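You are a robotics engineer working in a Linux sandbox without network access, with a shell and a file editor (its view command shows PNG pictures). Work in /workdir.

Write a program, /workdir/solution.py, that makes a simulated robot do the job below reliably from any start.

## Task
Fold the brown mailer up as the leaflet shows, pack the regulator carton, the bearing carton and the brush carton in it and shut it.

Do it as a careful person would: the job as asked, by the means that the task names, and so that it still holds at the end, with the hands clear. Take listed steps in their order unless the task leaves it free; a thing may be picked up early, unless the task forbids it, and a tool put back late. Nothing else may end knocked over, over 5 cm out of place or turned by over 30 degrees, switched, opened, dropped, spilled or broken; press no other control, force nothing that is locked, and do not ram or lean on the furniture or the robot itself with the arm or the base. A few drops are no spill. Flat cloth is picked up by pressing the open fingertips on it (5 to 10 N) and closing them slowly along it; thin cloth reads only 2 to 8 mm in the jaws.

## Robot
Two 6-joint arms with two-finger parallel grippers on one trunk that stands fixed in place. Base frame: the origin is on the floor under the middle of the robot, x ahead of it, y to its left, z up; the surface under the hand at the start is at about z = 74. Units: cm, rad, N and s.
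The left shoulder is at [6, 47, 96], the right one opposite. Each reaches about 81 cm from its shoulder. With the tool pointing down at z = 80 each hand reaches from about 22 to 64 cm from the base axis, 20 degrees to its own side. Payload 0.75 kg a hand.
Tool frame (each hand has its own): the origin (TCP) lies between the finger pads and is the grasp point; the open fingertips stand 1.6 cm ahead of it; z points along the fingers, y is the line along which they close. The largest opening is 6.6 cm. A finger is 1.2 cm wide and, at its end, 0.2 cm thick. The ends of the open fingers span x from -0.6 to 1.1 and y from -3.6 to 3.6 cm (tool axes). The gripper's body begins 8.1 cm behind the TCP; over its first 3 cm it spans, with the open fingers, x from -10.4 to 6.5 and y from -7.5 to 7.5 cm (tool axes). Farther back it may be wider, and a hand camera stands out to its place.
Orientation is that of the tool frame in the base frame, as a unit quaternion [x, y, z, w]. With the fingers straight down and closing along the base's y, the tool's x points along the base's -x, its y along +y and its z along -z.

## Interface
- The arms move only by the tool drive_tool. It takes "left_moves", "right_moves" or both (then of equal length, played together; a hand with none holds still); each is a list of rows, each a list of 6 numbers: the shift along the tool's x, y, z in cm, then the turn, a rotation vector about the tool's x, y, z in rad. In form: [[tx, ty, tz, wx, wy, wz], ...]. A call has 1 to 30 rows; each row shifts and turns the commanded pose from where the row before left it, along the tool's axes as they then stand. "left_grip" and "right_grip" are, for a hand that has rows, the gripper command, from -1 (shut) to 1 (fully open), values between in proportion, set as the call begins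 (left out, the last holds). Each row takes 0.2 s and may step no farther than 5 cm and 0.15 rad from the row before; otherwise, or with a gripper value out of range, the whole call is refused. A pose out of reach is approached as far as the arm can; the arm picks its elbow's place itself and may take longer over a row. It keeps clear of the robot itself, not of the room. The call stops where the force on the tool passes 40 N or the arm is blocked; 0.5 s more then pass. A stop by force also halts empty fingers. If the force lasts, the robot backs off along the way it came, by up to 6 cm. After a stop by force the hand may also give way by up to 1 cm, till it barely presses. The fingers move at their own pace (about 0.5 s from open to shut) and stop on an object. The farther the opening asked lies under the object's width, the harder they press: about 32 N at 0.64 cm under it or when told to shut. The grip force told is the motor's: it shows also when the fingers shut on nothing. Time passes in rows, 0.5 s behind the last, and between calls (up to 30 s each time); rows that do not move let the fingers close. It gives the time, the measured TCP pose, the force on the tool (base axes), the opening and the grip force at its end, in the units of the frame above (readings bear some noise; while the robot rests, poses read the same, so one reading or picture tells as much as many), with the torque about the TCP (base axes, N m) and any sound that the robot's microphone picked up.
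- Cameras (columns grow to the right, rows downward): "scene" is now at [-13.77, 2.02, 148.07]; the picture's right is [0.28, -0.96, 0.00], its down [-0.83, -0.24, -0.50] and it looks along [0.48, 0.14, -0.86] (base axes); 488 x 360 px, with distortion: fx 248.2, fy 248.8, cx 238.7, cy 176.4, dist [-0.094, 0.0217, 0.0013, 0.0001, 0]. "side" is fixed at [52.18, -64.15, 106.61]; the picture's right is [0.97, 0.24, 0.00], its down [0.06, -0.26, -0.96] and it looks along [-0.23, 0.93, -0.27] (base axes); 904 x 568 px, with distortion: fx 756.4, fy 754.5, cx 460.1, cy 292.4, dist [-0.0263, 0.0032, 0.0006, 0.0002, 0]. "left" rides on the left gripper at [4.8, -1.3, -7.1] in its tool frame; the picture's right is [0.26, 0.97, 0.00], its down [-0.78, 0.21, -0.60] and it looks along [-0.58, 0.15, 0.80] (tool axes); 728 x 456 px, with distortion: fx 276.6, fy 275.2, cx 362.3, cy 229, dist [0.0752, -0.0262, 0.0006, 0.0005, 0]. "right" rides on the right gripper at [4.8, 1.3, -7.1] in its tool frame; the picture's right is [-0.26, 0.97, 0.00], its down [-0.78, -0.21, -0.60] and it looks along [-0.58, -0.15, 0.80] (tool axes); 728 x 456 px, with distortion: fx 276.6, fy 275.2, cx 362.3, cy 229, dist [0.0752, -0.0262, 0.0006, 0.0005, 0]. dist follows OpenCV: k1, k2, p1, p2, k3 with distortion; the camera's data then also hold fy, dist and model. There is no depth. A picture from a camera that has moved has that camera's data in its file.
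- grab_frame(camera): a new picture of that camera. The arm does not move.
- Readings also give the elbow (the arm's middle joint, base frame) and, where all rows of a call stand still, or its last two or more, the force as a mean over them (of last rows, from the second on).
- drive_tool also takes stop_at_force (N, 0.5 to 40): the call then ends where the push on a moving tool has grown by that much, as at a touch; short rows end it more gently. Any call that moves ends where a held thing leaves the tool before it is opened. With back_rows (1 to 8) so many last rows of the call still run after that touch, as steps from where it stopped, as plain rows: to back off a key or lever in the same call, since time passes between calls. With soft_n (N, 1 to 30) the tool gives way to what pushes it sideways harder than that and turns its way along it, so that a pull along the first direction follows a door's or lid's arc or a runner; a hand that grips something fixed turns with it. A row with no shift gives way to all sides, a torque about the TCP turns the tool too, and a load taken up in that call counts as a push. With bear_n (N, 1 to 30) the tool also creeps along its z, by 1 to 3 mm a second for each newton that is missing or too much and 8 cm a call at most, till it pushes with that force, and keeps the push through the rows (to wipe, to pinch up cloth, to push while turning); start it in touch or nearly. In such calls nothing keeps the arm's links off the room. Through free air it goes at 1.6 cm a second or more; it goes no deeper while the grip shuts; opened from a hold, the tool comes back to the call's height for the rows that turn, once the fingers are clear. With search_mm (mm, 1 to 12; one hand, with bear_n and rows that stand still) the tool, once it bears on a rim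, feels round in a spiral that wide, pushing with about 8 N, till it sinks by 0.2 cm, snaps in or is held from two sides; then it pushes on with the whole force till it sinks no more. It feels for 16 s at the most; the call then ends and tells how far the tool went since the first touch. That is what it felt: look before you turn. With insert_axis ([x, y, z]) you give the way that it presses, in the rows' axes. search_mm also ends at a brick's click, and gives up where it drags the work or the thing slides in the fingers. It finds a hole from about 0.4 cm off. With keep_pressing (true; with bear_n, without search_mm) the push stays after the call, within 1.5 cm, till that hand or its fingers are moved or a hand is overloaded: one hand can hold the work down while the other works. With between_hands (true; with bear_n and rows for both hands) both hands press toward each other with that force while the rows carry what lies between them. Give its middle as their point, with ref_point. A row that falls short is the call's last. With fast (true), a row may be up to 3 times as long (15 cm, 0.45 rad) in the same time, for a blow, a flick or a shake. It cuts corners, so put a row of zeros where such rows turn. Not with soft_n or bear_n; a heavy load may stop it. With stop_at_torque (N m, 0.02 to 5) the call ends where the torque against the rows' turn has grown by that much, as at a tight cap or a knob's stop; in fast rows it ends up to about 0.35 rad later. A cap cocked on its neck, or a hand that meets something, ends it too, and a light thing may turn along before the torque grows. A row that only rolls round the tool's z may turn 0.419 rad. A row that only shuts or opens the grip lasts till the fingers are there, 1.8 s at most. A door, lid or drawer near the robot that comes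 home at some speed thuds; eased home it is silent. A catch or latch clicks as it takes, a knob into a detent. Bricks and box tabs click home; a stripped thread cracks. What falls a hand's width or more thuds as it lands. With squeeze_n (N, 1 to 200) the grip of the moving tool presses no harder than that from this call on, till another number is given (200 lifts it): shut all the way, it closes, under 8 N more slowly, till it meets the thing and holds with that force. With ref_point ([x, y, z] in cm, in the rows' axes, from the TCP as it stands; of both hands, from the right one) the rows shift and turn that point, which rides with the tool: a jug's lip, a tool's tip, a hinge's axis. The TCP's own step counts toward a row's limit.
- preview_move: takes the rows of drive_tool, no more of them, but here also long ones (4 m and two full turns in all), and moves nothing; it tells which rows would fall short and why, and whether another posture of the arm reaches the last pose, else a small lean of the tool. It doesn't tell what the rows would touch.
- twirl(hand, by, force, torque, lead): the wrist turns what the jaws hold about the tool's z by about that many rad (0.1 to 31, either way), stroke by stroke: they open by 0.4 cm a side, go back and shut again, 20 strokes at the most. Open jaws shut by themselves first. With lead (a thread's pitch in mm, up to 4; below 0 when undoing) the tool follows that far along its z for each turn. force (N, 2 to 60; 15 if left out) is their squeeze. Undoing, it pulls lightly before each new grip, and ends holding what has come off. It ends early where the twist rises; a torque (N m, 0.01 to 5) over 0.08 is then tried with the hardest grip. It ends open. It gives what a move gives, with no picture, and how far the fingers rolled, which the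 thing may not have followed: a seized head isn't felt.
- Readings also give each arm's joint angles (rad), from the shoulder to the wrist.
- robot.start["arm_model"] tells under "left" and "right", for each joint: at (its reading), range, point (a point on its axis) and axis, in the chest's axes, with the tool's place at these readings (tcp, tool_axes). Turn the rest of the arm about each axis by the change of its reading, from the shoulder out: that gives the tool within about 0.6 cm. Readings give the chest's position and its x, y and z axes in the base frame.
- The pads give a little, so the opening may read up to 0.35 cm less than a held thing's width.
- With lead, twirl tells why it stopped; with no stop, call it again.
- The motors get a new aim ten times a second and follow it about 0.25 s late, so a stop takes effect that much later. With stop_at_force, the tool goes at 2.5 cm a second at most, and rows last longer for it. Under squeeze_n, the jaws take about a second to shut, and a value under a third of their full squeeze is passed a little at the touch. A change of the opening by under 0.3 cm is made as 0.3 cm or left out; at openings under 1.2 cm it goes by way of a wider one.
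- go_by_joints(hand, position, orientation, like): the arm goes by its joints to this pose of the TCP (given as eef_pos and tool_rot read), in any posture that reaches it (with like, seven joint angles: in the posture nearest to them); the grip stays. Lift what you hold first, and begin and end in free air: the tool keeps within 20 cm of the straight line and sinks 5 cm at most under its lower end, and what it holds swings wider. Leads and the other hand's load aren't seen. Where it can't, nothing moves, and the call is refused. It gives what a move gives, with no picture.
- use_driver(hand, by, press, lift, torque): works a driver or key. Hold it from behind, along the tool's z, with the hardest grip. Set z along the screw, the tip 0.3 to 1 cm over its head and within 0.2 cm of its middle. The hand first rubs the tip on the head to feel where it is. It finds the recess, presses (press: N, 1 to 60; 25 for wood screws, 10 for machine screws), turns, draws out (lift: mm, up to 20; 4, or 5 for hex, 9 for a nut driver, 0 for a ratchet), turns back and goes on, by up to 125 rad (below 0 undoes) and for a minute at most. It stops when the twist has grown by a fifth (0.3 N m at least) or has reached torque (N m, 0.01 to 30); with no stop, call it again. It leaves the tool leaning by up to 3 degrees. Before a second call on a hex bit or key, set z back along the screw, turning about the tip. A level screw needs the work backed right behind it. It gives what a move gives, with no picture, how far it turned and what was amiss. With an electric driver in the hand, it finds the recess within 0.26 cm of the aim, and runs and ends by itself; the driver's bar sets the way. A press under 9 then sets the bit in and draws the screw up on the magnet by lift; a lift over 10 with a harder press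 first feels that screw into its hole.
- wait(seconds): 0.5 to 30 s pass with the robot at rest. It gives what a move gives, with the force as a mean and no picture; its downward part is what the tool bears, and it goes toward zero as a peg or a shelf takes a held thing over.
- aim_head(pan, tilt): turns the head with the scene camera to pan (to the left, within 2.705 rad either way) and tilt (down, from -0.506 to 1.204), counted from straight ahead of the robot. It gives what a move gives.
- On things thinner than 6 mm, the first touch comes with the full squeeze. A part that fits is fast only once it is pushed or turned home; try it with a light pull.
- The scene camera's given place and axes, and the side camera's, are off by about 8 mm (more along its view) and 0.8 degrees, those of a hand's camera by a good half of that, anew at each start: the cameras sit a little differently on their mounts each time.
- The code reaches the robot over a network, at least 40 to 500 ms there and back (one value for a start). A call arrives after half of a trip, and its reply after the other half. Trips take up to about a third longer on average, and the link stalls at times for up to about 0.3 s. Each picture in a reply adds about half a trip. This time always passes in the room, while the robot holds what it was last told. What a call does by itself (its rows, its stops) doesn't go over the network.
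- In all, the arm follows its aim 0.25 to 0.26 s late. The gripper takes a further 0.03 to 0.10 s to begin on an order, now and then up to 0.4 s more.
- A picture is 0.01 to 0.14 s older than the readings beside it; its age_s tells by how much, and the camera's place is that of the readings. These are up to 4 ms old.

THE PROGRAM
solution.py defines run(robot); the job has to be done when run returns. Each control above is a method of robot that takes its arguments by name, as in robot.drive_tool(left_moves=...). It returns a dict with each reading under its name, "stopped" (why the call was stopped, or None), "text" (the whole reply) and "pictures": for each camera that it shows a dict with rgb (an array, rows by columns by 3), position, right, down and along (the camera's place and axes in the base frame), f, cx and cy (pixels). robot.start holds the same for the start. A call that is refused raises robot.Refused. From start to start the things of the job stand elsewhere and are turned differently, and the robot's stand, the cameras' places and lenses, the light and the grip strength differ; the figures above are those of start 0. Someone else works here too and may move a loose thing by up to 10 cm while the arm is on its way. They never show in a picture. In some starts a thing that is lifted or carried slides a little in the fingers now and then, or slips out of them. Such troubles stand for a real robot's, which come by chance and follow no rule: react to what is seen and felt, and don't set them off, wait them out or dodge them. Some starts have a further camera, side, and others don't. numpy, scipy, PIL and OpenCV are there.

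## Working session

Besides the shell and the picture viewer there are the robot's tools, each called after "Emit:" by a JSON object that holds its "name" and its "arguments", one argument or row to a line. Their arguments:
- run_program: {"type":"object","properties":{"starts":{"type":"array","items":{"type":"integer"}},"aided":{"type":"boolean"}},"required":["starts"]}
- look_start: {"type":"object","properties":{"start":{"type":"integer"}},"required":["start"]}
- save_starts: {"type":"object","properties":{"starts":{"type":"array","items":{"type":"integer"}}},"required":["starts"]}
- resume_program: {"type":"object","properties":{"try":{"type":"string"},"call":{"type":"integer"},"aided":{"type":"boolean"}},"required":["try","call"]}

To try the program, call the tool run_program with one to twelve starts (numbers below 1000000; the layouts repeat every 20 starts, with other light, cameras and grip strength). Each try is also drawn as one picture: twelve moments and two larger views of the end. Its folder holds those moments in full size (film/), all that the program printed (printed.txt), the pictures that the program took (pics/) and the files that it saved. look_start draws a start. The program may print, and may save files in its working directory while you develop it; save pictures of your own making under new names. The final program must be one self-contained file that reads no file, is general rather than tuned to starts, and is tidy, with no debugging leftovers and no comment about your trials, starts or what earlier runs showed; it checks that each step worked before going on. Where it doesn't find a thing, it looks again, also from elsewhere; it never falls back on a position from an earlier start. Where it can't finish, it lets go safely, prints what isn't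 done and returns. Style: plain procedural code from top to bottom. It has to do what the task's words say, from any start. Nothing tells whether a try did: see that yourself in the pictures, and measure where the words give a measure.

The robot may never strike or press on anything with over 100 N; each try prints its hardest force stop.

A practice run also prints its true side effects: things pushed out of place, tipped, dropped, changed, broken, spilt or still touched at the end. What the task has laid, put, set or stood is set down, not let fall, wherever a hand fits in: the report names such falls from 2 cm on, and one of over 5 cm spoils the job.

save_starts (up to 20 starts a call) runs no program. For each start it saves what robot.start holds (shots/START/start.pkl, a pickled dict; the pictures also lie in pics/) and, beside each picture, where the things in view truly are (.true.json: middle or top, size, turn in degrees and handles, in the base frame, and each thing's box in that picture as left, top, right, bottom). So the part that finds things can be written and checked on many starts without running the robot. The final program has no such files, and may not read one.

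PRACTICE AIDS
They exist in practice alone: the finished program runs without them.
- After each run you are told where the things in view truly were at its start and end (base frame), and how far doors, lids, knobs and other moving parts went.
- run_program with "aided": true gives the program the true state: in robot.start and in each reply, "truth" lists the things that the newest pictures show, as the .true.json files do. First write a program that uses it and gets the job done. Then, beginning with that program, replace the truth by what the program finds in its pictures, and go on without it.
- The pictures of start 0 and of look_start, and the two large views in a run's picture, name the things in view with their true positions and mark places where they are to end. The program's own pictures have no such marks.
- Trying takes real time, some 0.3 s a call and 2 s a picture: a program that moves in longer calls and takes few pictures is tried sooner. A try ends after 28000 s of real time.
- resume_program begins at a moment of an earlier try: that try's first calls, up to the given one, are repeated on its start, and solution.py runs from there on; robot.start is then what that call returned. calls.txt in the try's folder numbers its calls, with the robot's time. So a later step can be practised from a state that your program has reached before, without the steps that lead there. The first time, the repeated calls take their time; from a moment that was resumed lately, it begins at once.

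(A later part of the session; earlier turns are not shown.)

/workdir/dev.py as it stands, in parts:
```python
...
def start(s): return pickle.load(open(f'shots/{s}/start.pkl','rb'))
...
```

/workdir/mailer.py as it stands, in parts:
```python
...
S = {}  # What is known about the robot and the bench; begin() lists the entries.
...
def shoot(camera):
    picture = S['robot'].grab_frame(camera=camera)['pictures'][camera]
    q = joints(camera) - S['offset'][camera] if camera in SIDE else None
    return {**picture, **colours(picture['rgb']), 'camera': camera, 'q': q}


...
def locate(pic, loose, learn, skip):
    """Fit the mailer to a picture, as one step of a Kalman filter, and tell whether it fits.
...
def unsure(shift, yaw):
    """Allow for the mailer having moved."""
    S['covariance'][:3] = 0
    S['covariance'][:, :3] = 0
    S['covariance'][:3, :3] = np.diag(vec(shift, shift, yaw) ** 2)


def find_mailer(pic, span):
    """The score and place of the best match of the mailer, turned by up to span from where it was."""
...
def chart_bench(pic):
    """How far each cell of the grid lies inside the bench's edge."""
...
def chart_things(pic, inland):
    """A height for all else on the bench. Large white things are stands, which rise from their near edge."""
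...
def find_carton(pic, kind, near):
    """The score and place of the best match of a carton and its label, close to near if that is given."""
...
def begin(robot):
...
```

```bash
cd /workdir && sed -n 1010,1500p mailer.py
```

```text
def plan_rake(kind, spot):
    """A way to draw a carton 8 cm closer with a fingertip on its top."""
    chart_cartons(but=kind)
    panels = raised_panels()
    for heights, lean, aside, h in product((S['heights'], S['things']), (20, 28, 35, 42, 48),
                                           (0, 15, -15, 30, -30, 45, -45), SIDE):
        yaw = np.arctan2(*(shoulder(h)[:2] - spot[:2])[::-1]) + np.radians(aside)
        pose = vec(*spot[:2], TABLE + CARTONS[kind][2] + 0.5), astride(yaw, lean, -1)
        end = pose[0] + 8 * rz(yaw)[:, 0], astride(yaw, lean - 8, -1)
        lane = spot + np.outer((3, 5.5, 8), rz(yaw)[:, 0])
        if (workable(h, pose, panels, 1.0) and workable(h, end, panels, 1.0) and on_bench(kind, lane).all()
                and value_at(footprints(kind, lane, 0.5, 0.5), heights).max() < 0.5):
            return dict(hand=h, pose=pose, end=end, goal=lane[-1])
    return None


def approach(kind, plan):
    """Bring a hand over a carton and plan anew from its camera's view. None if there is no plan."""
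    for _ in range(6):
        spot = S['cartons'][kind]
        job = plan(spot)
        if job is None:
            return None
        h, higher = job['hand'], lifted(job['pose'], 3, 11)
        chart_cartons()
        park(OTHER[h])
        travel(h, over(job['pose']), OPEN)
        seen = spy(h, kind, spot)
        if seen is None and reaches(h, higher, 0.5):
            move(h, [higher], free=True)
            seen = spy(h, kind, spot)
            move(h, [over(job['pose'])], free=True)
        if seen is None:
            seek(kind)
            continue
        S['cartons'][kind] = seen
        job = plan(seen)
        if (job and job['hand'] == h and np.linalg.norm(over(job['pose'])[0] - tip(h)[0]) < 2.5
                and np.linalg.norm(rotation_between(job['pose'][1], tip(h)[1])) < 0.5):
            return job
    raise Stuck(f'there is no steady view of the {kind} carton')


def holds(h, kind):
    return abs(width(h) - CARTONS[kind][1] + 0.1) < 0.55


def pick(kind, job):
    """Grip a carton and lift it a little; let go and back off if that fails."""
    h, pose = job['hand'], job['pose']
    descend(h, pose, (3.5, 2.0, 0.9, 0), min(OPEN, CARTONS[kind][1] + 2.2))
    if tip(h)[0][2] < pose[0][2] + 0.6:
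        move(h, [tip(h)] * 6, SHUT, squeeze_n=25)
        job['height'] = tip(h)[0][2]
        if holds(h, kind) and move(h, [lifted(pose, 4.6)], step=1.2, free=True) and holds(h, kind):
            S['carrier'] = h
            return True
    move(h, [tip(h)] * 3 + [over(pose)], OPEN, free=True, squeeze_n=200)
    return False


def put(kind, h, pose, way, dip=0):
    """Carry a carton along a way, set it down at a pose, and tell whether it was in the fingers till then.

    A carton that hangs lower at one end by dip is pressed level between loosened fingers.
    """
    arrived = travel(h, way[0], load=CARTONS[kind][0] / 2) and move(h, way, step=2.5, free=True)
    if holds(h, kind):
        if not arrived:
            raise Stuck(f'the way with the {kind} carton is blocked')
        top = way[-1][0][2] - pose[0][2]
        descend(h, pose, [top - 1.2] + [z + dip for z in (3.5, 1.5, 0.6, -0.15) if z + dip < top - 2])
        if dip > 0.3:
            move(h, [aim(h)] * 2, SHUT, squeeze_n=7)
            for force in (6, 10):
                if tip(h)[0][2] > pose[0][2] + 0.1:
                    move(h, [(*pose[:2], -force * UP)], step=0.4)
    done = holds(h, kind)
    if done:
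        move(h, [aim(h)[:2]] * 3 + [lifted(pose, 2)], CARTONS[kind][1] + 0.6, step=1)
    S['carrier'] = None
    move(h, [way[-1]], CARTONS[kind][1] + 0.6, free=True, squeeze_n=200)
    return done


def rake(kind):
    job = approach(kind, lambda spot: plan_rake(kind, spot))
    if job is None:
        raise Stuck(f'the {kind} carton is out of reach')
    h = job['hand']
    descend(h, job['pose'], (3, 1.5, 0.5), SHUT)
    move(h, [(*lifted(pose, -0.3), -7 * UP) for pose in (job['pose'], job['end'])], step=0.8)
    move(h, [lifted(aim(h), 3)], free=True)
    move(h, [lifted(aim(h), 1, 5)], OPEN, free=True)
    seen = spy(h, kind, job['goal'])
    S['cartons'][kind] = job['goal'] if seen is None else seen


def shift_carton(kind, banned):
    """Try to move a carton out of a zone; False if no hand has a way to."""
    job = approach(kind, lambda spot: plan_shift(kind, spot, banned))
    if job and pick(kind, job):
        pose = grasp_pose(job, job['goal'])
        if put(kind, job['hand'], pose, [lifted(pose, 4.6)]):
            S['cartons'][kind] = job['goal']
        else:
            seek(kind)
    return job is not None


def swept_zone():
    """Where the blank will pass on its way to the folding place, and where the hands will work there."""
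    def paint_strip(place, us, vs):
        paint(zone, vec(*product(us, vs, (0,))) @ rz(place[2]).T + place)

    zone, start = np.zeros(GRID.shape[:2], np.uint8), S['place']
    if not tuck_in_reach():
        paint_strip(start, (20, 27), (-5, 3))
        start = HANDY
    stops = S['place'], start, vec(*NEAR[:2], start[2]), NEAR, S['folding']
    for a, b in zip(stops, stops[1:]):
        for place, name in product(np.linspace(a, b, 16), PANELS):
            if a is not NEAR or name not in LID_PANELS:
                paint(zone, rim_points(name, place, {'tuck': 80}))
    paint_strip(S['folding'], (-25.5, 25.5), (-6.5, 6.5))
    paint_strip(S['folding'], (-16.5, 16.5), (-15, 10.5))
    return zone


def clear_bench():
    """Move the cartons that lie where the blank has to go."""
    for kind, size in CARTONS.items():
        seek(kind)
        distance = np.linalg.norm(GRID[..., :2] - S['cartons'][kind][:2] - (0.8, 0), axis=-1)
        S['things'][(distance < np.hypot(*size[:2]) / 2 + 1.8) & (S['things'] < 3)] = 0
    search()
    zone = swept_zone()
    banned = zone.copy()
    for name in PANELS:
        paint(banned, rim_points(name, S['place'], {}))
    for _ in range(9):
        todo = [kind for kind, spot in S['cartons'].items()
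                if value_at(footprints(kind, spot[None], 0.7, 0.7), zone).max() > 0.5]
        if not todo:
            chart_cartons()
            for h in SIDE:
                park(h)
            return
        todo.sort(key=lambda kind: min(np.linalg.norm((S['cartons'][kind] - shoulder(h))[:2]) for h in SIDE))
        if not any(shift_carton(kind, banned) for kind in todo):
            rake(todo[0])
    raise Stuck('the cartons lie in the way of the mailer')


def seen_in_tray(h, kind):
    """How many square centimetres of a carton's colour a hand's camera sees in the tray."""
    pic = shoot(h)
    points = vec(*product(np.arange(-7.5, 7.5, 0.25), np.arange(-5, 5, 0.25), (SLOTS[kind][2] + CARTONS[kind][2],)))
    return sample(pic[kind], lens(pic)[0](points @ rz(S['place'][2]).T + vec(*S['place'][:2], TABLE))).sum() / 16


def pack(kind):
    """Fetch a carton and set it in its slot. The hand comes in upright, whatever its lean at the grasp."""
    u, v, z = SLOTS[kind]
    R = leaning(U, 0, -V)
    for _ in range(7):
        job = approach(kind, lambda spot: next(grasps(kind, spot), None))
        if job is None:
            rake(kind)
        elif pick(kind, job):
            h, lean = job['hand'], job['lean']
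            S['place'] = S['place_for'][h]
            low = job['height'] - TABLE - 0.6 * (1 - cos(lean))
            dip = (CARTONS[kind][0] / 2 + (v - PACKING_V) * job['mount']) * sin(lean) - 1.3 * (1 - cos(lean))
            way = [at(p + (low + dip) * UP, R) for p in (vec(SIDE[h] * 19, -3, 4), vec(SIDE[h] * 16, -3, 8.3),
                                                         vec(SIDE[h] * 3, PACKING_V, 8.3), vec(u, PACKING_V, 7.6))]
            done = put(kind, h, at(vec(u, PACKING_V, z + low), R), way, dip)
            done = seen_in_tray(h, kind) > 2 or done
            move(h, way[::-1], free=True)
            if done:
                del S['cartons'][kind]
                return
            seek(kind)
    raise Stuck(f'the {kind} carton does not stay in the fingers')


# ---------------------------------------------------------------- getting under the flat panels

# For the panels that are pried up: a point of the free edge, the way out from the hinge, the length,
# and where the gripper's bulky side points, and its lean that way.
EDGES = {'tuck': (vec(-2, 29.72, 0), V, 6.21, U, 0), 'front': (vec(-3, -12.55, 0), -V, 6.9, -U, 0),
         'left_inner': (vec(-23.18, -1.2, 0), -U, 6.78, V, 0), 'right_inner': (vec(23.18, -1.2, 0), U, 6.78, V, -12)}
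PRIED = 9  # the angle from which a finger gets under a panel


def rock(h, panel):
    """Clamp a flat panel between a finger on it by its hinge and one at its edge, and tip it up.

    The crease then keeps it a little off the bench. The clamp holds only close to the hinge, so the
    hand is set down again by the edge that it has felt if the jaws close too far.
    """
    edge, out, length, mount, aside = EDGES[panel]
    for tilt, spare, heights in ((2.2, 0.42, (3, 1.9, 1.0)), (1.7, 0.28, (1.0, 0.8)), (1.2, 0.28, (1.0, 0.8))):
        R = leaning(out, tilt, mount, aside)
        p = edge + spare * out + across(R, out) * OPEN / 2
        descend(h, at(p, R), heights, OPEN)
        move(h, [at(p + 0.1 * UP, R, -4 * UP)], step=0.45)
        press(h, -17 * UP)
        move(h, [aim(h)] * 3, SHUT, squeeze_n=13)
        level, span = local_tip(h), width(h)
        edge = edge + out * ((level - edge) @ out + span / 2)
        if not 3 < span < length - 0.85 or tilt < 1.5:
            break
        move(h, [aim(h)] * 2, OPEN)
        lift_off(h, 1.2)
    if span > 4.5:
        hinge = edge - length * out + level[2] * UP
        move(h, [at(*swung((level, R), hinge, np.cross(out, UP), a), -17 * UP - 3 * out) for a in range(4, 49, 4)])
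    S['angles'][panel] = 14 if width(h) > max(4.5, span - 0.5) else 4
    move(h, [aim(h)[:2]] * 2 + [lifted(aim(h), 2.5), at(p + 6 * UP, R)], OPEN, free=True, squeeze_n=200)


def by_inner_wall(h, v, a, r):
    """A pinch on the inner wall, r from its hinge, with that wall raised by a."""
    out = SIDE[h] * U
    hinge = 16.4 * out + vec(0, v, MID_CARD)
    return swung((hinge + r * out, leaning(out, 90, V)), hinge, np.cross(out, UP), a)


def bend_overhang(h):
    """Bend up an inner wall that juts out over the bench's edge, with one finger under it."""
    s = SIDE[h]
    above, before, level, under = [at(vec(s * u, -3.5, z), leaning(s * U, 62, V))
                                   for u, z in ((25.5, 9), (24.5, 3), (24, 1.2), (20.4, 1.2))]
    goto(h, above, OPEN)
    move(h, [before], free=True)
    move(h, [level, under], step=1)
    move(h, [at(*by_inner_wall(h, -3.5, 28, 4.4))], step=0.5)
    S['angles'][h + '_inner'] = 14 if pinch(h, aim(h)) else 4
    move(h, [at(*by_inner_wall(h, -3.5, a, 4.4)) for a in (35, 42, 50)])
    move(h, [at(*by_inner_wall(h, -3.5, 40, r)) for r in (4.4, 4.4, 4.4, 10)], OPEN, free=True)


def pry(h, panel):
    """See to it that the front wall or an inner wall stands off the bench."""
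    edge, out, _, mount, aside = EDGES[panel]
    for _ in range(5):
        glance(h, {'back': 8, 'lid': 3, 'tuck': 10, panel: 12})
        if S['angles'][panel] > PRIED:
            return
        if panel != 'front' and inland(SIDE[h] * 21.6, -3.5, S['place']) < -1.6:
            bend_overhang(h)
        else:
            goto(h, at(edge - 3 * out + 7 * UP, leaning(out, 0, mount, aside)), OPEN)
            rock(h, panel)
    raise Stuck(f'the {panel.replace("_", " ")} wall does not come off the bench')


def scoop(h, panel, hinge, R, depth):
    """Get an open finger under a pried panel, push it upright and pinch it depth below its edge."""
    _, out, length, _, _ = EDGES[panel]
    first = S['angles'][panel]
    drop = np.clip(length * sin(first) - 0.6, 0.8, 1.6)

    def by_edge(a, spare):
        return at(hinge + out * (length * cos(a) + spare - OPEN / 2) + UP * max(0.6, length * sin(a) - drop), R)

    goto(h, lifted(by_edge(first, 1.0), 6), OPEN)
    descend(h, by_edge(first, 1.0), (2, 0))
    move(h, [by_edge(a, np.interp(a, (50, 76), (-0.5, 0.2))) for a in np.linspace(first, 76, 9)], step=0.7)
    grip = at(hinge + UP * (length - depth), R)
    move(h, [at(hinge + UP * (length - drop - 0.3), R), grip], 2.4, step=0.7)
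    if pinch(h, grip, 4):
        return True
    move(h, [tip(h)] * 3 + [lifted(tip(h), 5)], OPEN, free=True)
    return False


# ---------------------------------------------------------------- bringing the blank into place

def hold_down(h, u, v, R, force=32):
    move(h, [at(vec(u, v, 3), R), at(vec(u, v, 1.2), R)], SHUT, free=True)
    move(h, [at(vec(u, v, 0.5), R, -8 * UP)], step=0.4)
    press(h, -force * UP)


def steady(h):
    """Hold the flat blank down at the best of the points that the hand reaches."""
    points = [(14, -3), (14, 3), (6, -3), (6, 3), (0, -3), (3, -10), (-2, -10)]
    ways = product(points, (15, 25, 32, 38, 44), (0, 20, -20, 40, -40), (90, 60, 120, 30, 0))
    for (u, v), tilt, aside, roll in sorted(ways, key=lambda way: 12 * points.index(way[0]) + way[1] + abs(way[2]) / 4):
        p = at(vec(u, v, 0.3), np.eye(3))[0]
        away = turn(UP, aside) @ unit((p - shoulder(h)) * (1, 1, 0))
        R = pointing(UP * cos(tilt) - away * sin(tilt), away) @ rz(np.radians(roll))
        if (reaches(h, (p, R), 2.5) and headroom((p, R)) > 0.8
                and value_at(p + 2 * vec(U, -U, V, -V), S['heights']).max() < 1):
            goto(h, lifted((p, R), 8.7), SHUT)
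            hold_down(h, u, v, rz(S['place'][2]).T @ R, 28)
            return
    raise Stuck('there is no place to hold the blank down')


def haul(h, grip, stops, lift):
    """Slide the mailer through these places by a part that the hand pinches."""
    path = []
    for goal in stops:
        for place in np.linspace(S['place'], goal, 2 + int(abs(goal - S['place'])[2] / 0.15))[1:]:
            S['place'] = place
            path.append(at(grip[0] + lift * UP, grip[1]))
    move(h, path + [at(*grip)] * 3, step=1.2)
    unsure(1.5, 0.1)


def drag(goal, arrived):
    """Move the blank toward a place by its right inner wall, until arrived() says that it will do."""
    h = 'right'
    for _ in range(4):
        if arrived():
            return
        pry(h, 'right_inner')
        grip = by_inner_wall(h, -1.2, 42, 4.9)
        goto(h, at(*by_inner_wall(h, -1.2, 50, 11)), OPEN)
        move(h, [at(*by_inner_wall(h, -1.2, 42, 8.5))], free=True)
        move(h, [at(*grip)], step=1.2)
        if pinch(h, aim(h)):
            haul(h, grip, [goal], 0.3)
        move(h, [at(*grip)] * 3 + [at(*by_inner_wall(h, -1.2, 45, 11))], OPEN, free=True)
        search({'right_inner': 8})
    if not arrived():
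        raise Stuck('the blank does not come to where the hands can fold it')


def tuck_in_reach():
    return all(reaches('left', at(p, leaning(V, 0, U)), 2) for p in (vec(-2, 27, 0), vec(4.3, 27.3, 1)))


def by_tuck(a, u, lean, length=TUCK_V - WALL_V, r=3.1):
    """A pinch on the tuck flap from above, with back wall and lid raised together by a."""
    hinge = vec(u, WALL_V + length * cos(a), MID_CARD + length * sin(a))
    return hinge + r * vec(0, -sin(lean), cos(lean)), turn(U, lean) @ leaning(V, 0, U)


def take_flat_tuck():
    """Pry the tuck flap up and pinch it with the left hand, while the right one holds the blank."""
    before, taken = S['place'], False
    steady('right')
    for _ in range(7):
        glance('left', {'tuck': 12}, pose=(EDGES['tuck'][0] + vec(0, -3, 9), leaning(V, 5, U)))
        if np.linalg.norm(S['place'] - before) > 3:
            break
        if S['angles']['tuck'] < PRIED:
            rock('left', 'tuck')
            continue
        taken = scoop('left', 'tuck', vec(4.3, TUCK_V, MID_CARD), leaning(V, 0, U), 3.7)
        if taken:
            break
    lift_off('right', 6)
    goto('right', parked('right'))
    return taken


def fetch_blank():
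    """Draw the blank to the robot by its tuck flap and keep hold of that."""
    h = 'left'
    for _ in range(4):
        drag(HANDY, tuck_in_reach)
        if take_flat_tuck():
            move(h, [at(*by_tuck(15, 4.3, 5))], step=1)
            haul(h, by_tuck(15, 4.3, 5), [vec(*NEAR[:2], S['place'][2]), NEAR], 0)
            if pinches_card(h):
                S['angles'].update(back=8, lid=6, tuck=80)
                return
            S['angles']['tuck'] = 30
            move(h, [tip(h)] * 3 + [lifted(tip(h), 8)], OPEN, free=True)
        goto(h, parked(h), OPEN)
        clear_bench()
    raise Stuck('the tuck flap cannot be taken')


def place_blank():
    """Raise the back wall by the tuck flap, then slide the blank to the folding place.

    A pull along the lid keeps it straight, so that only the back wall's crease gives.
    """
    h, holder = 'left', 'right'
    sight('scene', {'back': 4, 'lid': 6}, skip=('tuck',))
    goto(holder, at(vec(19, 0, 9), tool(holder, 0, 42)), OPEN)
    sight(holder, {'back': 4, 'lid': 6}, skip=('tuck',))
    hold_down(holder, 13.5, 1.5, tool(holder, 0, 42))
    u, lean = local_tip(h)[0], 5
    for a, new_lean, pull in ([(a, 0, 4) for a in range(26, 104, 11)]
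                              + [(114, 9, 4), (125, 20, 4), (105, 8, 3), (85, 10, 2), (75, 18, 2), (66, 24, 0)]):
        length, lean = np.linalg.norm(local_tip(h)[1:] - by_tuck(0, 0, lean, 0)[0][1:]), new_lean
        move(h, [at(*by_tuck(a, u, lean, length), pull * vec(0, cos(a), sin(a)))], step=1.5)
    lift_off(holder, 8)
    goto(holder, (vec(*S['folding'][:2], 91) - (2, 21, 0), SQUARE @ tool(holder, 0, 28, 90)), OPEN)
    if pinches_card(h):
        haul(h, by_tuck(66, u, 26, length), [S['folding']], 0.2)
    move(h, [aim(h)] * 3 + [at(*by_tuck(66, u, 28, length, 8.5))], OPEN, free=True)
    S['angles'].update(back=52, lid=2, tuck=15)
    goto(h, at(vec(-12, 2, 24), tool(h, 0, 24, 45)))
    loose, doubts = {'back': 8, 'lid': 5, 'tuck': 20}, [{'back': 30}, {'back': 10}]
    if not sight('scene', loose, doubts):
        search(loose, doubts)
    drag(S['folding'], lambda: np.linalg.norm((S['place'] - S['folding']) * (1.5, 1, 20)) < 3)


def pry_panels():
    """Pry up the panels that are needed later, while all around them still lies flat."""
    pry('right', 'right_inner')
    pry('left', 'left_inner')
    pry('left', 'front')


# ---------------------------------------------------------------- front and back walls, ears

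# A crease springs back by some 65 degrees, so each wall and ear is folded far past upright.

def on_wall(side, a, r, u, off):
    """A point r up the front (side -1) or back (side 1) wall at angle a, and off outside it."""
    return vec(u, side * (WALL_V + r * cos(a) + off * sin(a)), MID_CARD + r * sin(a) - off * cos(a))


def into_wall(side, a):
    return vec(0, -side * sin(a), cos(a))


def crease(h, side, goal):
    """Press a wall that lies over the base on down to an angle."""
    for force in (14, 22, 28) + (31,) * 10:
        p = local_tip(h)
        a = np.degrees(np.arctan2(p[2] - 0.35, side * p[1] - WALL_V))
        if a > goal:
            return
        press(h, rz(S['place'][2]) @ into_wall(side, a) * force)
        if np.linalg.norm(local_tip(h) - p) > 1.5:
            return


def overfold_back(goal):
    """Push the lid over to the front from behind, working down it to the back wall."""
    h, first = 'left', S['angles']['back'] - 2

    def way(a, r, tilt, u=-4.5, off=0.6):
        R = tool(h, np.interp(a, (35, 80), (3, 12)), tilt, 90)
        return at(on_wall(1, a, r, u, off), R, into_wall(1, a) * max(0, a - 55) * 0.27 / r)

    behind = on_wall(1, first, 18, 0, 0)[1] + 4
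    arc = [(65, 17, 78), (80, 17, 80), (95, 17, 80), (108, 17, 72), (120, 16, 62), (130, 13, 52), (136, 9.5, 40),
           (141, 6.8, 30)]
    goto(h, at(vec(-7, 5, 27), tool(h, 0, 60, 90)), SHUT)
    move(h, [at(vec(-4.5, behind, 26), tool(h, 0, 72, 90)), at(vec(-4.5, behind, 19), tool(h, 0, 76, 90)),
             way(first, 17, 78, off=2.5)], free=True)
    move(h, [way(first, 17, 78)] + [way(*point) for point in arc if point[0] > first], step=2)
    move(h, [way(147, 6.5, 25, off=0.35)], step=0.5)
    crease(h, 1, goal)
    move(h, [tip(h)] + [way(*point) for point in arc[:0:-1]] + [way(72, 17, 78), way(72, 21, 70, -11, 2)],
         step=2, free=True)
    move(h, [at(vec(-17, 2, 23), tool(h, 0, 50, 90))], free=True)
    S['angles'].update(back=89, left_back_ear=-26, right_back_ear=-26)


def fold_back():
    """Hold the blank down with the right hand from here on, and crease the back wall."""
    glance('right', {'back': 6, 'front': 6})
    goto('right', at(vec(16, 0, 8), tool('right', 10, 38)))
    hold_down('right', 14.8, 0, tool('right', 10, 38))
    glance('left', {'back': 6, 'lid': 5, 'tuck': 10})
    for goal in (153, 155, 157):
        overfold_back(goal)
        glance('left', {'back': 8, 'front': 8, 'left_back_ear': 10}, [{'back': 70}, {'back': 50}])
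        if S['angles']['back'] > 86:
            return
    if S['angles']['back'] < 80:
        raise Stuck('the back wall does not stay up')


def reach_front(R):
    for pose in (at(vec(-20, -6, 20), tool('left', 0, 20, 60)), at(vec(-12, -9, 14), R)):
        goto('left', pose)


def raise_front():
    """Get an open finger under the pried front wall and push it past upright."""
    h, R = 'left', leaning(-V, 5, -U)
    reach_front(R)
    goto(h, at(vec(4, -9, 8), R), OPEN)
    move(h, [at(vec(4, -10.45, 0.35), R, -3 * UP)], step=0.45)
    press(h, -4 * UP)
    level = local_tip(h)[2] - MID_CARD
```

```bash
cd /workdir && sed -n 1500,1972p mailer.py
```

```text
    def way(a):
        r, off = np.interp(a, (0, 40, 80), (6.5, 6.2, 5.6)), np.interp(a, (40, 90), (0, 0.2))
        return at(on_wall(-1, a, r, 4, off) + vec(0, 3, level + 0.2 * (1 - cos(a))), R, np.interp(a, (30, 60), (4, 0)) * V)

    move(h, [(*way(0)[:2], way(0)[2] - 4 * UP)] + [way(a) for a in range(8, 41, 8)], step=0.5)
    move(h, [way(a) for a in np.linspace(40, 110, 9)[1:]], step=1.2)
    move(h, [way(a) for a in range(100, 49, -10)] + [lifted(way(45), 6)], free=True)


def overfold_front(goal):
    h, R = 'left', leaning(-V, 12, -U)

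    def way(a, off=0.5):
        return at(on_wall(-1, a, 6, 4, off), R, into_wall(-1, a) * (a - 50) * 0.045)

    goto(h, at(vec(4, -13, 9.5), R), SHUT)
    move(h, [at(vec(4, v, z), R) for v, z in ((-13, 3), (-11.2, 3), (-9.6, 4.6))] + [way(a) for a in range(80, 141, 10)],
         step=1.5)
    move(h, [way(148, off=0.3)], step=0.5)
    crease(h, -1, goal)
    move(h, [tip(h)] + [way(a) for a in range(140, 69, -10)] + [at(vec(4, -10, 10), R)], step=1.5, free=True)
    S['angles'].update(front=82, left_front_ear=-6, right_front_ear=-6)


def fold_front():
    for goal in (146, 149, 152):
        if S['angles']['front'] < 35:
            if S['angles']['front'] < PRIED:
                pry('left', 'front')
            raise_front()
        else:
            reach_front(leaning(-V, 12, -U))
        overfold_front(goal)
        glance('left', {'back': 6, 'front': 6, 'left_back_ear': 10, 'left_front_ear': 8},
               [{'front': a} for a in (55, 25, 5)])
        if S['angles']['front'] > 74:
            return
    raise Stuck('the front wall does not stay up')


def push_ear(h, side):
    """Swing an ear of the front (side -1) or back (side 1) wall in, pushing low so that the wall stays up."""
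    s, z = SIDE[h], 3.4 if side > 0 else 2.9

    def way(a, r=4.3, off=0.75):
        def blend(*values):
            return np.interp(a, (30, 90, 120, 160), values)

        R = (tool(h, blend(5, -10, -14, -15), 58, 76) if side > 0
             else tool(h, blend(-20, -10, 0, 8), blend(48, 54, 57, 54), blend(60, 75, 80, 100)))
        v = 5.8 - r * sin(a) + off * cos(a) + z * blend(0.1, 0.12, 0.25, 0.4)
        return at(vec(s * (8.5 + r * cos(a) + off * sin(a)), side * v, z), R,
                  -vec(s * sin(a), side * cos(a), 0) * np.interp(a, (0, 155), (0, 2.5)))

    first = -42 if side > 0 else -20
    goto(h, lifted(way(-20 if side > 0 else 0, 12, 1), 5), SHUT)
    move(h, [way(first, 8, 1.5) if side > 0 else way(0, 9, 3.6), way(first, 4.4, 1.5)])
    move(h, [way(a) for a in (first, first / 2, *range(0, 121, 15))], step=1.0)
    move(h, [way(a) for a in (135, 145, 160)], step=1.0)
    move(h, [way(a) for a in (140, 120, 100, 80)] + [lifted(way(80, 4, 9), 3)], step=1.5, free=True)


def fold_ears(h, walls):
    """Fold one side's ears in. walls holds the angles to which the walls sink in doing so."""
    ears = {h + '_back_ear': 1, h + '_front_ear': -1}
    for _ in range(3):
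        for ear, side in ears.items():
            if S['angles'][ear] < 60:
                push_ear(h, side)
                S['angles'][ear] = 86
        S['angles'].update(walls)
        glance(h, dict.fromkeys([*walls, *ears], 10), [{ear: a} for ear in ears for a in (35, -10)])
        if all(S['angles'][ear] > 60 for ear in ears):
            return
    raise Stuck(f'the {h} ears do not stay in')


def hold_front(h):
    """Pinch the front wall, set it upright and press the mailer down by it."""
    s = SIDE[h]
    R, p = turn(V, s * 17) @ leaning(-V, 0, s * U), vec(s * 5, -WALL_V, 4.8)
    for _ in range(3):
        top = p - 3.4 * cos(S['angles']['front']) * V
        goto(h, at(top + vec(s * 2, 0, 9), R), 6)
        move(h, [at(top, R)], free=True)
        if pinch(h, at(p, R), 6):
            press(h, -18 * UP)
            S['angles']['front'] = 90
            return
        leave_front(h)
        glance(h, {'front': 10})
    raise Stuck('the front wall cannot be held')


def leave_front(h):
    move(h, [tip(h)] * 3 + [lifted(tip(h), 0, 6)], 3, free=True)


def fold_left_ears():
    fold_ears('left', {'back': 78, 'front': 68})


def fold_right_ears():
    hold_front('left')
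    lift_off('right', 8)
    glance('right', {'back': 10, 'right_back_ear': 10, 'right_front_ear': 10})
    fold_ears('right', {'back': 66})


# ---------------------------------------------------------------- side walls

def raise_side(h):
    """Pinch the inner wall and bring the outer wall upright by it once, to crease it."""
    s, R = SIDE[h], turn(U, 9) @ leaning(SIDE[h] * U, 0, -V)

    def way(a):
        return at(vec(s * (8.82 + 7.58 * cos(a)), -1.4, 4.33 + 7.58 * sin(a)), R)

    for _ in range(4):
        pry(h, h + '_inner')
        if scoop(h, h + '_inner', vec(s * 16.4, -1.4, MID_CARD), R, 2.6):
            move(h, [way(a) for a in (10, 25, 40, 55, 70, 80, 90)], step=1)
            move(h, [way(a) for a in (75, 60, 45)], step=1)
            move(h, [way(45)] * 3 + [at(vec(s * 16.2, -1.4, 15), R)], OPEN, free=True)
            S['angles'].update(side_angles(h, 40, 2, 33))
            return
        S['angles'][h + '_inner'] = 25
    raise Stuck(f'the {h} inner wall cannot be taken')


def right_back(h):
    """Set the back wall just short of upright.

    Leaning more, it lifts its ear into the side wall's fold; leaning less, the lid's wing is in the way.
    """
    s = SIDE[h]

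    def way(a, u=5.0):
        R = tool(h, np.interp(a, (50, 80), (-8, 10)), 82, 90)
        return at(on_wall(1, a, 20.5, s * u, 0.6), R, into_wall(1, a) * max(0, a - 60) * 0.012)

    for goal in (88.5, 90.5, 93):
        if S['angles']['back'] < 84.5:
            goto(h, at(vec(s * 24, 4, 22), tool(h, 0, 45, 90)), SHUT)
            goto(h, way(52, 15))
            move(h, [way(a) for a in (52, 60, 75, 82)], step=2)
            move(h, [way(goal)], step=0.6)
            move(h, [way(82), way(76), way(70), way(70, 15)], step=2, free=True)
            goto(h, at(vec(s * 24, 2, 22), tool(h, 0, 45, 90)))
            S['angles']['back'] = 87
        glance(h, {'back': 6, **side_angles(h, 8, 8, 10)}, [{'back': 72}, side_angles(h, 90, 90, 90)])
        if S['angles']['back'] >= 84.5:
            return
    if S['angles']['back'] < 80:
        raise Stuck('the back wall does not stay upright')


def iron(h):
    """Push the side wall upright and press its top strip flat with the side of the shut fingers."""
    s = SIDE[h]

    def way(u, z, tilt=88, force=0):
        R = tool(h, -9, tilt, 90)
        return at(vec(s * u, -1.2, z) - R @ vec(1.7, 0, -2.4), R, force * vec(-s * (tilt - 58) / 110, 0, -1))

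    goto(h, way(24, 13, 70), SHUT)
    move(h, [way(22, 8.5, 82), way(16, 9), way(12, 9.3), way(9.2, 8.9)], step=1.2, free=True)
    for point in ((8.7, 7.9, 88, 6), (8.5, 7.3, 86, 29), (8.5, 7.2, 70, 27), (8.5, 7.2, 60, 24)):
        if not move(h, [way(*point)], step=0.4):
            break
    move(h, [way(8.5, 8, 58), way(11, 10.5, 58), way(17, 13.5, 55), way(24, 15, 50)], step=2, free=True)


def roll_side(h):
    """Roll the inner wall down inside with one finger, the other one outside, and press its tabs home."""
    s = SIDE[h]

    def way(u, z, tilt=0, jaws=OPEN, force=0):
        R = tool(h, 0, tilt, 178)
        return at(vec(s * u, -2.4, z) - across(R, s * U * cos(tilt) - UP * sin(tilt)) * jaws / 2, R, -force * UP)

    entry = [way(u, z, 17) for u, z in ((18, 13), (16, 11), (13, 9.6), (9, 8.8), (5, 7.4), (3.6, 6.6))]
    goto(h, at(vec(s * 24, -3, 17), tool(h, 0, 20, 120)))
    goto(h, entry[0], OPEN)
    move(h, entry[1:4], step=1.2, free=True)
    move(h, entry[4:], step=0.8)
    for u, z, tilt, jaws in ((3.6, 5.8, 12, 5.7), (4.2, 3.6, 6, 4.8), (5.0, 2.3, 2, 4.0), (5.8, 1.6, 0, 3.2)):
        move(h, [way(u, z, tilt, jaws)] * 2, jaws, step=0.7)
        if local_tip(h)[2] > z + 1.0 or width(h) > jaws + 0.35:
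            move(h, [way(3.6, 5.8, 12)] + entry[::-1], OPEN, step=1.2, free=True)
            return
    z = local_tip(h)[2]
    clamp = way(7.9, z + 0.7, 0, 1)
    move(h, [way(7.0, z + 0.2, 0, 2), way(7.9, z + 0.5, 0, 1), clamp], SHUT)
    move(h, [clamp] * 2)
    move(h, [clamp] * 3, SHUT, squeeze_n=8)
    for rise in (0.2, -0.3, -0.8):
        if S['clicks'] < 2 and width(h) < 1.6:
            move(h, [way(7.9, z + rise, 0, 1, 8)], step=0.3)
    move(h, [way(7.9, 2.2, 0, 1)] * 3, max(3.5, width(h) + 2), squeeze_n=200)
    move(h, [way(7.9, 6, 0, 1), at(vec(s * 8.4, -2.2, 10), turn(U, 9) @ tool(h, 0, 0, 178))], free=True)


def fold_side(h):
    """Fold a side wall over its ears until both its tabs have clicked into the base."""
    raise_side(h)
    S['clicks'] = 0
    for _ in range(4):
        right_back(h)
        for step in (iron, roll_side):
            step(h)
            if S['clicks'] >= 2:
                S['angles'].update(locked_side(h), back=88)
                return
        S['angles'].update(side_angles(h, 50, 45, 45))
    raise Stuck(f'the tabs of the {h} wall do not click in')


def fold_right_side():
    fold_side('right')


def fold_left_side():
    glance('right')
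    hold_front('right')
    leave_front('left')
    fold_side('left')


def place_tray():
    """Draw the tray closer by its front wall, which the right hand still holds."""
    h = 'right'
    glance('left')
    goto('left', parked('left'))
    for _ in range(3):
        grip = local_tip(h), rz(S['place'][2]).T @ tip(h)[1]
        move(h, [tip(h)])
        haul(h, grip, [S['packing']], 0.25)
        leave_front(h)
        glance(h, {'lid': 5})
        if is_at(S['packing']):
            break
        hold_front(h)
    else:
        raise Stuck('the tray does not come to where it can be packed')
    glance('left', {'lid': 5})


# ---------------------------------------------------------------- the lid

def on_lid(panel, p, R, force=(0, 0, 0), **angles):
    """A pose that is given on the flat blank and rides on a panel, the back wall being upright."""
    M, t = folded(panel, {'back': 90, **angles})
    return at(M @ p + t, M @ R, force)


def on_tuck(h, tuck, lid=0, u=4.5, force=(0, 0, 0)):
    return on_lid('tuck', vec(SIDE[h] * u, 26.7, MID_CARD), leaning(SIDE[h] * U, 90, -V), force, tuck=tuck, lid=lid)


def beside_lid(h):
    goto(h, at(vec(SIDE[h] * 24, 2, 21), tool(h, 0, 40)), OPEN)


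def take_tuck(h):
    """Pinch the tuck flap from the side."""
    tuck, lid = S['angles']['tuck'], S['angles']['lid']
    beside_lid(h)
    goto(h, on_tuck(h, tuck, lid, 16))
    for u in (4.5, 3.7, 3):
        move(h, [on_tuck(h, tuck, lid, u)], OPEN, free=True)
        if pinch(h, aim(h)):
            return
    raise Stuck('the tuck flap cannot be taken from the side')


def leave_tuck(h):
    tuck, lid = S['angles']['tuck'], S['angles']['lid']
    move(h, [on_tuck(h, tuck, lid, u) for u in (4.5, 4.5, 4.5, 17)], 4, free=True)


def crease_tuck():
    """Fold the tuck flap with the left hand, which then keeps the lid steady by it."""
    chart_cartons()
    for h in ('right', 'left'):
        travel(h, watch_pose(h), OPEN)
        glance(h, {'lid': 5, 'tuck': 10})
    take_tuck('left')
    for angles in ((45, 60, 75, 90, 100, 112, 120), (90, 70, 45)):
        move('left', [on_tuck('left', a, force=-6 * UP) for a in angles], step=1)
    S['angles'].update(lid=0, tuck=45)


def fold_wing(h):
    """Swing a wing in with one finger, then squeeze it onto the lid against the other."""
    s, wing = SIDE[h], h + '_wing'
    R = leaning(s * U, 90, V)

    def way(a, jaws=OPEN, r=4.7):
        return on_lid('lid', vec(s * (7.7 + r * cos(a) + 0.3 * sin(a)), 19,
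                                 MID_CARD + r * sin(a) - 0.3 * cos(a) - jaws / 2), R)

    for _ in range(3):
        goto(h, way(-10, r=12), OPEN)
        move(h, [way(-22)], free=True)
        move(h, [way(a) for a in (-10, *range(0, 106, 15), 118)], step=0.8)
        for a, jaws in ((122, 4.9), (135, 3.9), (147, 3.0)):
            move(h, [way(a, jaws)] * 2, jaws, step=0.7)
        move(h, [on_lid('lid', vec(s * 3.2, 19, 0.5), R)] * 3, 1.0)
        move(h, [way(a) for a in (135, 110, 90, 75)], OPEN, step=1)
        move(h, [way(20, r=12)], free=True)
        S['angles'][wing] = 90
        reconsider(shoot('scene'), [{wing: 30}, {wing: 0}])
        if S['angles'][wing] > 60:
            return
    raise Stuck(f'the {h} wing does not stay folded')


def fold_wings():
    goto('right', at(vec(22, 2, 19), tool('right', 0, 50, 90)))
    fold_wing('right')
    take_tuck('right')
    leave_tuck('left')
    press('right', -6 * UP)
    fold_wing('left')


def dip_lid(dips):
    """Swing the lid to these angles by the tuck flap, which leads its wings into the tray, and let go."""
    for angles in dips:
        move('right', [on_tuck('right', 48, a, force=-3 * UP) for a in angles], step=1)
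    S['angles'].update(lid=dips[-1][-1], tuck=48)
    leave_tuck('right')
    S['angles'].update(lid=33, tuck=50)
    beside_lid('right')


def hold_rim():
    """Hold the tray down by the top of its left wall."""
    h, R = 'left', tool('left', -5, 58, 90)
    goto(h, at(vec(-18, -1, 13), R), SHUT)
    track(h, [at(vec(u, -1, z), R) for u, z in ((-10.5, 9), (-8.4, 8.3), (-8.3, 8.0))], step=1.5)
    move(h, [(*lifted(aim(h), -0.6), -5 * UP)], step=0.3)
    press(h, rz(S['place'][2]) @ vec(3, 0, -16))


def fork(lean):
    return turn(U, lean) @ tool('right', 0, 20, 90)


def outside(panel, v, lid, tuck=0, off=MID_CARD):
    """A point on the outer face of the lid or the tuck flap."""
    M, t = folded(panel, {'back': 90, 'lid': lid, 'tuck': tuck})
    return M @ vec(0, v, -off) + t


def tuck_in():
    """With one finger on the lid and one on the tuck flap, curl the flap and lead it behind the front wall."""
    h, jaws, low = 'right', 4.0, 3.4

    def way(lid, tuck, off=MID_CARD):
        front = outside('tuck', TUCK_V + low, lid, tuck, off)
        span = outside('lid', TUCK_V - np.sqrt(jaws ** 2 - (low * sin(tuck)) ** 2) + low * cos(tuck), lid) - front
        lean = max(0, np.degrees(np.arctan2(span[2], span[1])))
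        return at(front + vec(0, cos(lean), sin(lean)) * jaws / 2, fork(lean))

    goto(h, at(vec(14, -3, 22), fork(0)), jaws)
    goto(h, way(33, 43, 3))
    track(h, [way(*point) for point in ((33, 43, 1), (33, 48), (33, 66), (35, 84), (38, 100), (42, 110), (47, 116),
                                        (54, 117), (62, 116), (70, 113))])
    move(h, [on_top(70, 12, jaws)], step=0.7)


def on_top(lid, lean=0, jaws=OPEN, force=0):
    """The rear finger on the lid near its front edge."""
    return at(outside('lid', 20, lid) - vec(0, cos(lean), sin(lean)) * jaws / 2, fork(lean), -force * UP)


def press_lid():
    h = 'right'
    move(h, [on_top(72)], OPEN, step=0.7)
    move(h, [on_top(a, force=3) for a in (80, 87, 92)], step=0.5)
    move(h, [on_top(94, force=12)], step=0.3)
    lift_off(h, 5)


def shut_lid():
    """Tuck the lid in and press it home; then see, with the hands clear, that it stays down."""
    dip_lid([(8, 16, 24, 32, 40, 50, 58, 66), (50, 40, 30)])
    for _ in range(3):
        hold_rim()
        if S['angles']['lid'] < 70:
            tuck_in()
        else:
            goto('right', lifted(on_top(72), 4), OPEN)
        press_lid()
        lift_off('left', 5)
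        S['angles'].update(lid=90, tuck=90)
        goto('left', watch_pose('left'), OPEN)
        glance('right', {'lid': 12, 'tuck': 20},
               [{'lid': lid, 'tuck': tuck} for lid, tuck in ((78, 100), (62, 65), (50, 60), (35, 55))])
        if S['angles']['lid'] > 84:
            return
        if S['angles']['lid'] < 70:
            take_tuck('right')
            dip_lid([(40, 30, 22)])
    raise Stuck('the lid does not stay shut')


# ---------------------------------------------------------------- the job

def begin(robot):
    S.clear()
    S.update(
        robot=robot, reading=robot.start,
        clicks=0,  # the clicks heard
        carrier=None,  # the hand that carries a carton
        offset={h: np.zeros(6) for h in SIDE},  # true joint angles less those read
        aim={}, lead={}, command={}, push={},  # for each hand, the last row of plan_rows()
        estimate=np.zeros(33), covariance=np.diag(FIRST_SPREAD ** 2),  # see ERRORS_OF
        place=vec(0, 0, -np.pi / 2), angles=dict.fromkeys(PANELS, 0),  # the mailer and its folds
        place_for={},  # the mailer's place as each hand last saw it
        cartons={},  # the places of the cartons that are not packed yet
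        inland=None, things=None, heights=np.zeros(GRID.shape[:2]),  # charts; heights has the cartons too
        folding=FOLDING, packing=PACKING)
    for h in SIDE:
        take_stock(h)


def let_go():
    """Set down a carton that is still in a hand, open both hands and lift them clear."""
    for h in SIDE:
        try:
            if S['carrier'] == h:
                move(h, [lifted(tip(h), TABLE + 0.6 - tip(h)[0][2])], step=0.5, stop_at_force=8)
            move(h, [tip(h)] * 3, min(OPEN, width(h) + 2), squeeze_n=200)
            lift_off(h, np.clip(TABLE + 12 - tip(h)[0][2], 3, 12))
        except Stuck as trouble:
            print(f'The {h} hand is not clear: {trouble}.')


STEPS = (
    ('find the mailer', survey),
    ('move the cartons out of its way', clear_bench),
    ('take the blank by its tuck flap', fetch_blank),
    ('bring it to the folding place', place_blank),
    ('pry up its side and front panels', pry_panels),
    ('fold the back wall up', fold_back),
    ('fold the front wall up', fold_front),
    ('fold the left ears in', fold_left_ears),
    ('fold the right ears in', fold_right_ears),
    ('roll and lock the right wall', fold_right_side),
    ('roll and lock the left wall', fold_left_side),
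    ('bring the tray to the packing place', place_tray),
    ('pack the regulator carton', lambda: pack('regulator')),
    ('pack the bearing carton', lambda: pack('bearing')),
    ('pack the brush carton', lambda: pack('brush')),
    ('fold the tuck flap', crease_tuck),
    ('fold the wings', fold_wings),
    ('shut the lid', shut_lid))


def run(robot):
    begin(robot)
    for number, (_, step) in enumerate(STEPS):
        try:
            step()
        except Exception as trouble:
            let_go()
            print(f'Stopped, because {trouble}. Not done:', '; '.join(what for what, _ in STEPS[number:]) + '.')
            return
    print('The mailer is folded, packed and shut.')
```

```bash
cd /workdir && cat > solution.py <<'E'
import sys
sys.path.insert(0, '/workdir')
import devrun
def run(robot):
    devrun.run(robot)
E
cat > tmp/smoke.py <<'E'
import sys, pickle, json, time, glob
sys.path.insert(0, '/workdir')
import numpy as np, mailer as M
from mailer import S
class R:
    class Refused(Exception): pass
    def __init__(s, n): s.start = pickle.load(open(f'/workdir/shots/{n}/start.pkl', 'rb'))
    def grab_frame(s, camera): return s.start
for n in map(int, sys.argv[1:]):
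    r = R(n); M.begin(r); t = time.time()
    T = {t['name']: t for t in json.load(open(glob.glob(f'/workdir/shots/{n}/pics/*scene.true.json')[0]))['things']} if 0 else None
    pic = M.shoot('scene'); sc, pl = M.find_mailer(pic, 180)
    S['place'] = pl; M.unsure(1, .06); ok = M.locate(pic, {}, True, ())
    inl = M.chart_bench(pic); th = M.chart_things(pic, inl)
    print(n, round(float(sc), 2), (S['place'] * (1, 1, 57.3)).round(1), ok, th.max().round(1), [(k[:3], round(float(a), 2), None if b is None else (b * (1, 1, 57.3)).round(0)) for k in M.CARTONS for a, b in [M.find_carton(pic, k, None)]], round(time.time() - t, 1))
E
python tmp/smoke.py 0 2 4 9 17; awk 'length>120{print FILENAME": "FNR}' mailer.py
```

```text
0 0.96 [ 29.2  14.8 -47.5] True 28.0 [('reg', 0.79, array([50., -5., 89.])), ('bea', 0.34, array([ 59.,  18., 136.])), ('bru', 0.32, array([ 58.,   7., 218.]))] 1.0
2 1.15 [ 38.5  19.9 -11.7] True 28.0 [('reg', 0.8, array([ 47.,  -8., 156.])), ('bea', 0.42, array([64.,  8., 20.])), ('bru', 0.31, array([ 56.,   1., 254.]))] 0.8
4 1.05 [ 34.   11.  -36.4] True 28.0 [('reg', 0.61, array([58., -4., 31.])), ('bea', 0.22, array([66., 16., 67.])), ('bru', 0.2, array([ 62.,   7., 278.]))] 0.9
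9 0.96 [ 29.   -1.5 -61.1] True 28.0 [('reg', 0.77, array([ 35., -32., 223.])), ('bea', 0.59, array([ 46., -32., 242.])), ('bru', 0.39, array([ 54., -18., 264.]))] 1.0
17 0.99 [ 27.4  18.8 -68.2] True 28.0 [('reg', 0.78, array([48., -8., 27.])), ('bea', 0.42, array([ 65.,  16., 300.])), ('bru', 0.34, array([ 50.,   7., 323.]))] 0.9
mailer.py: 1503
mailer.py: 1517
```

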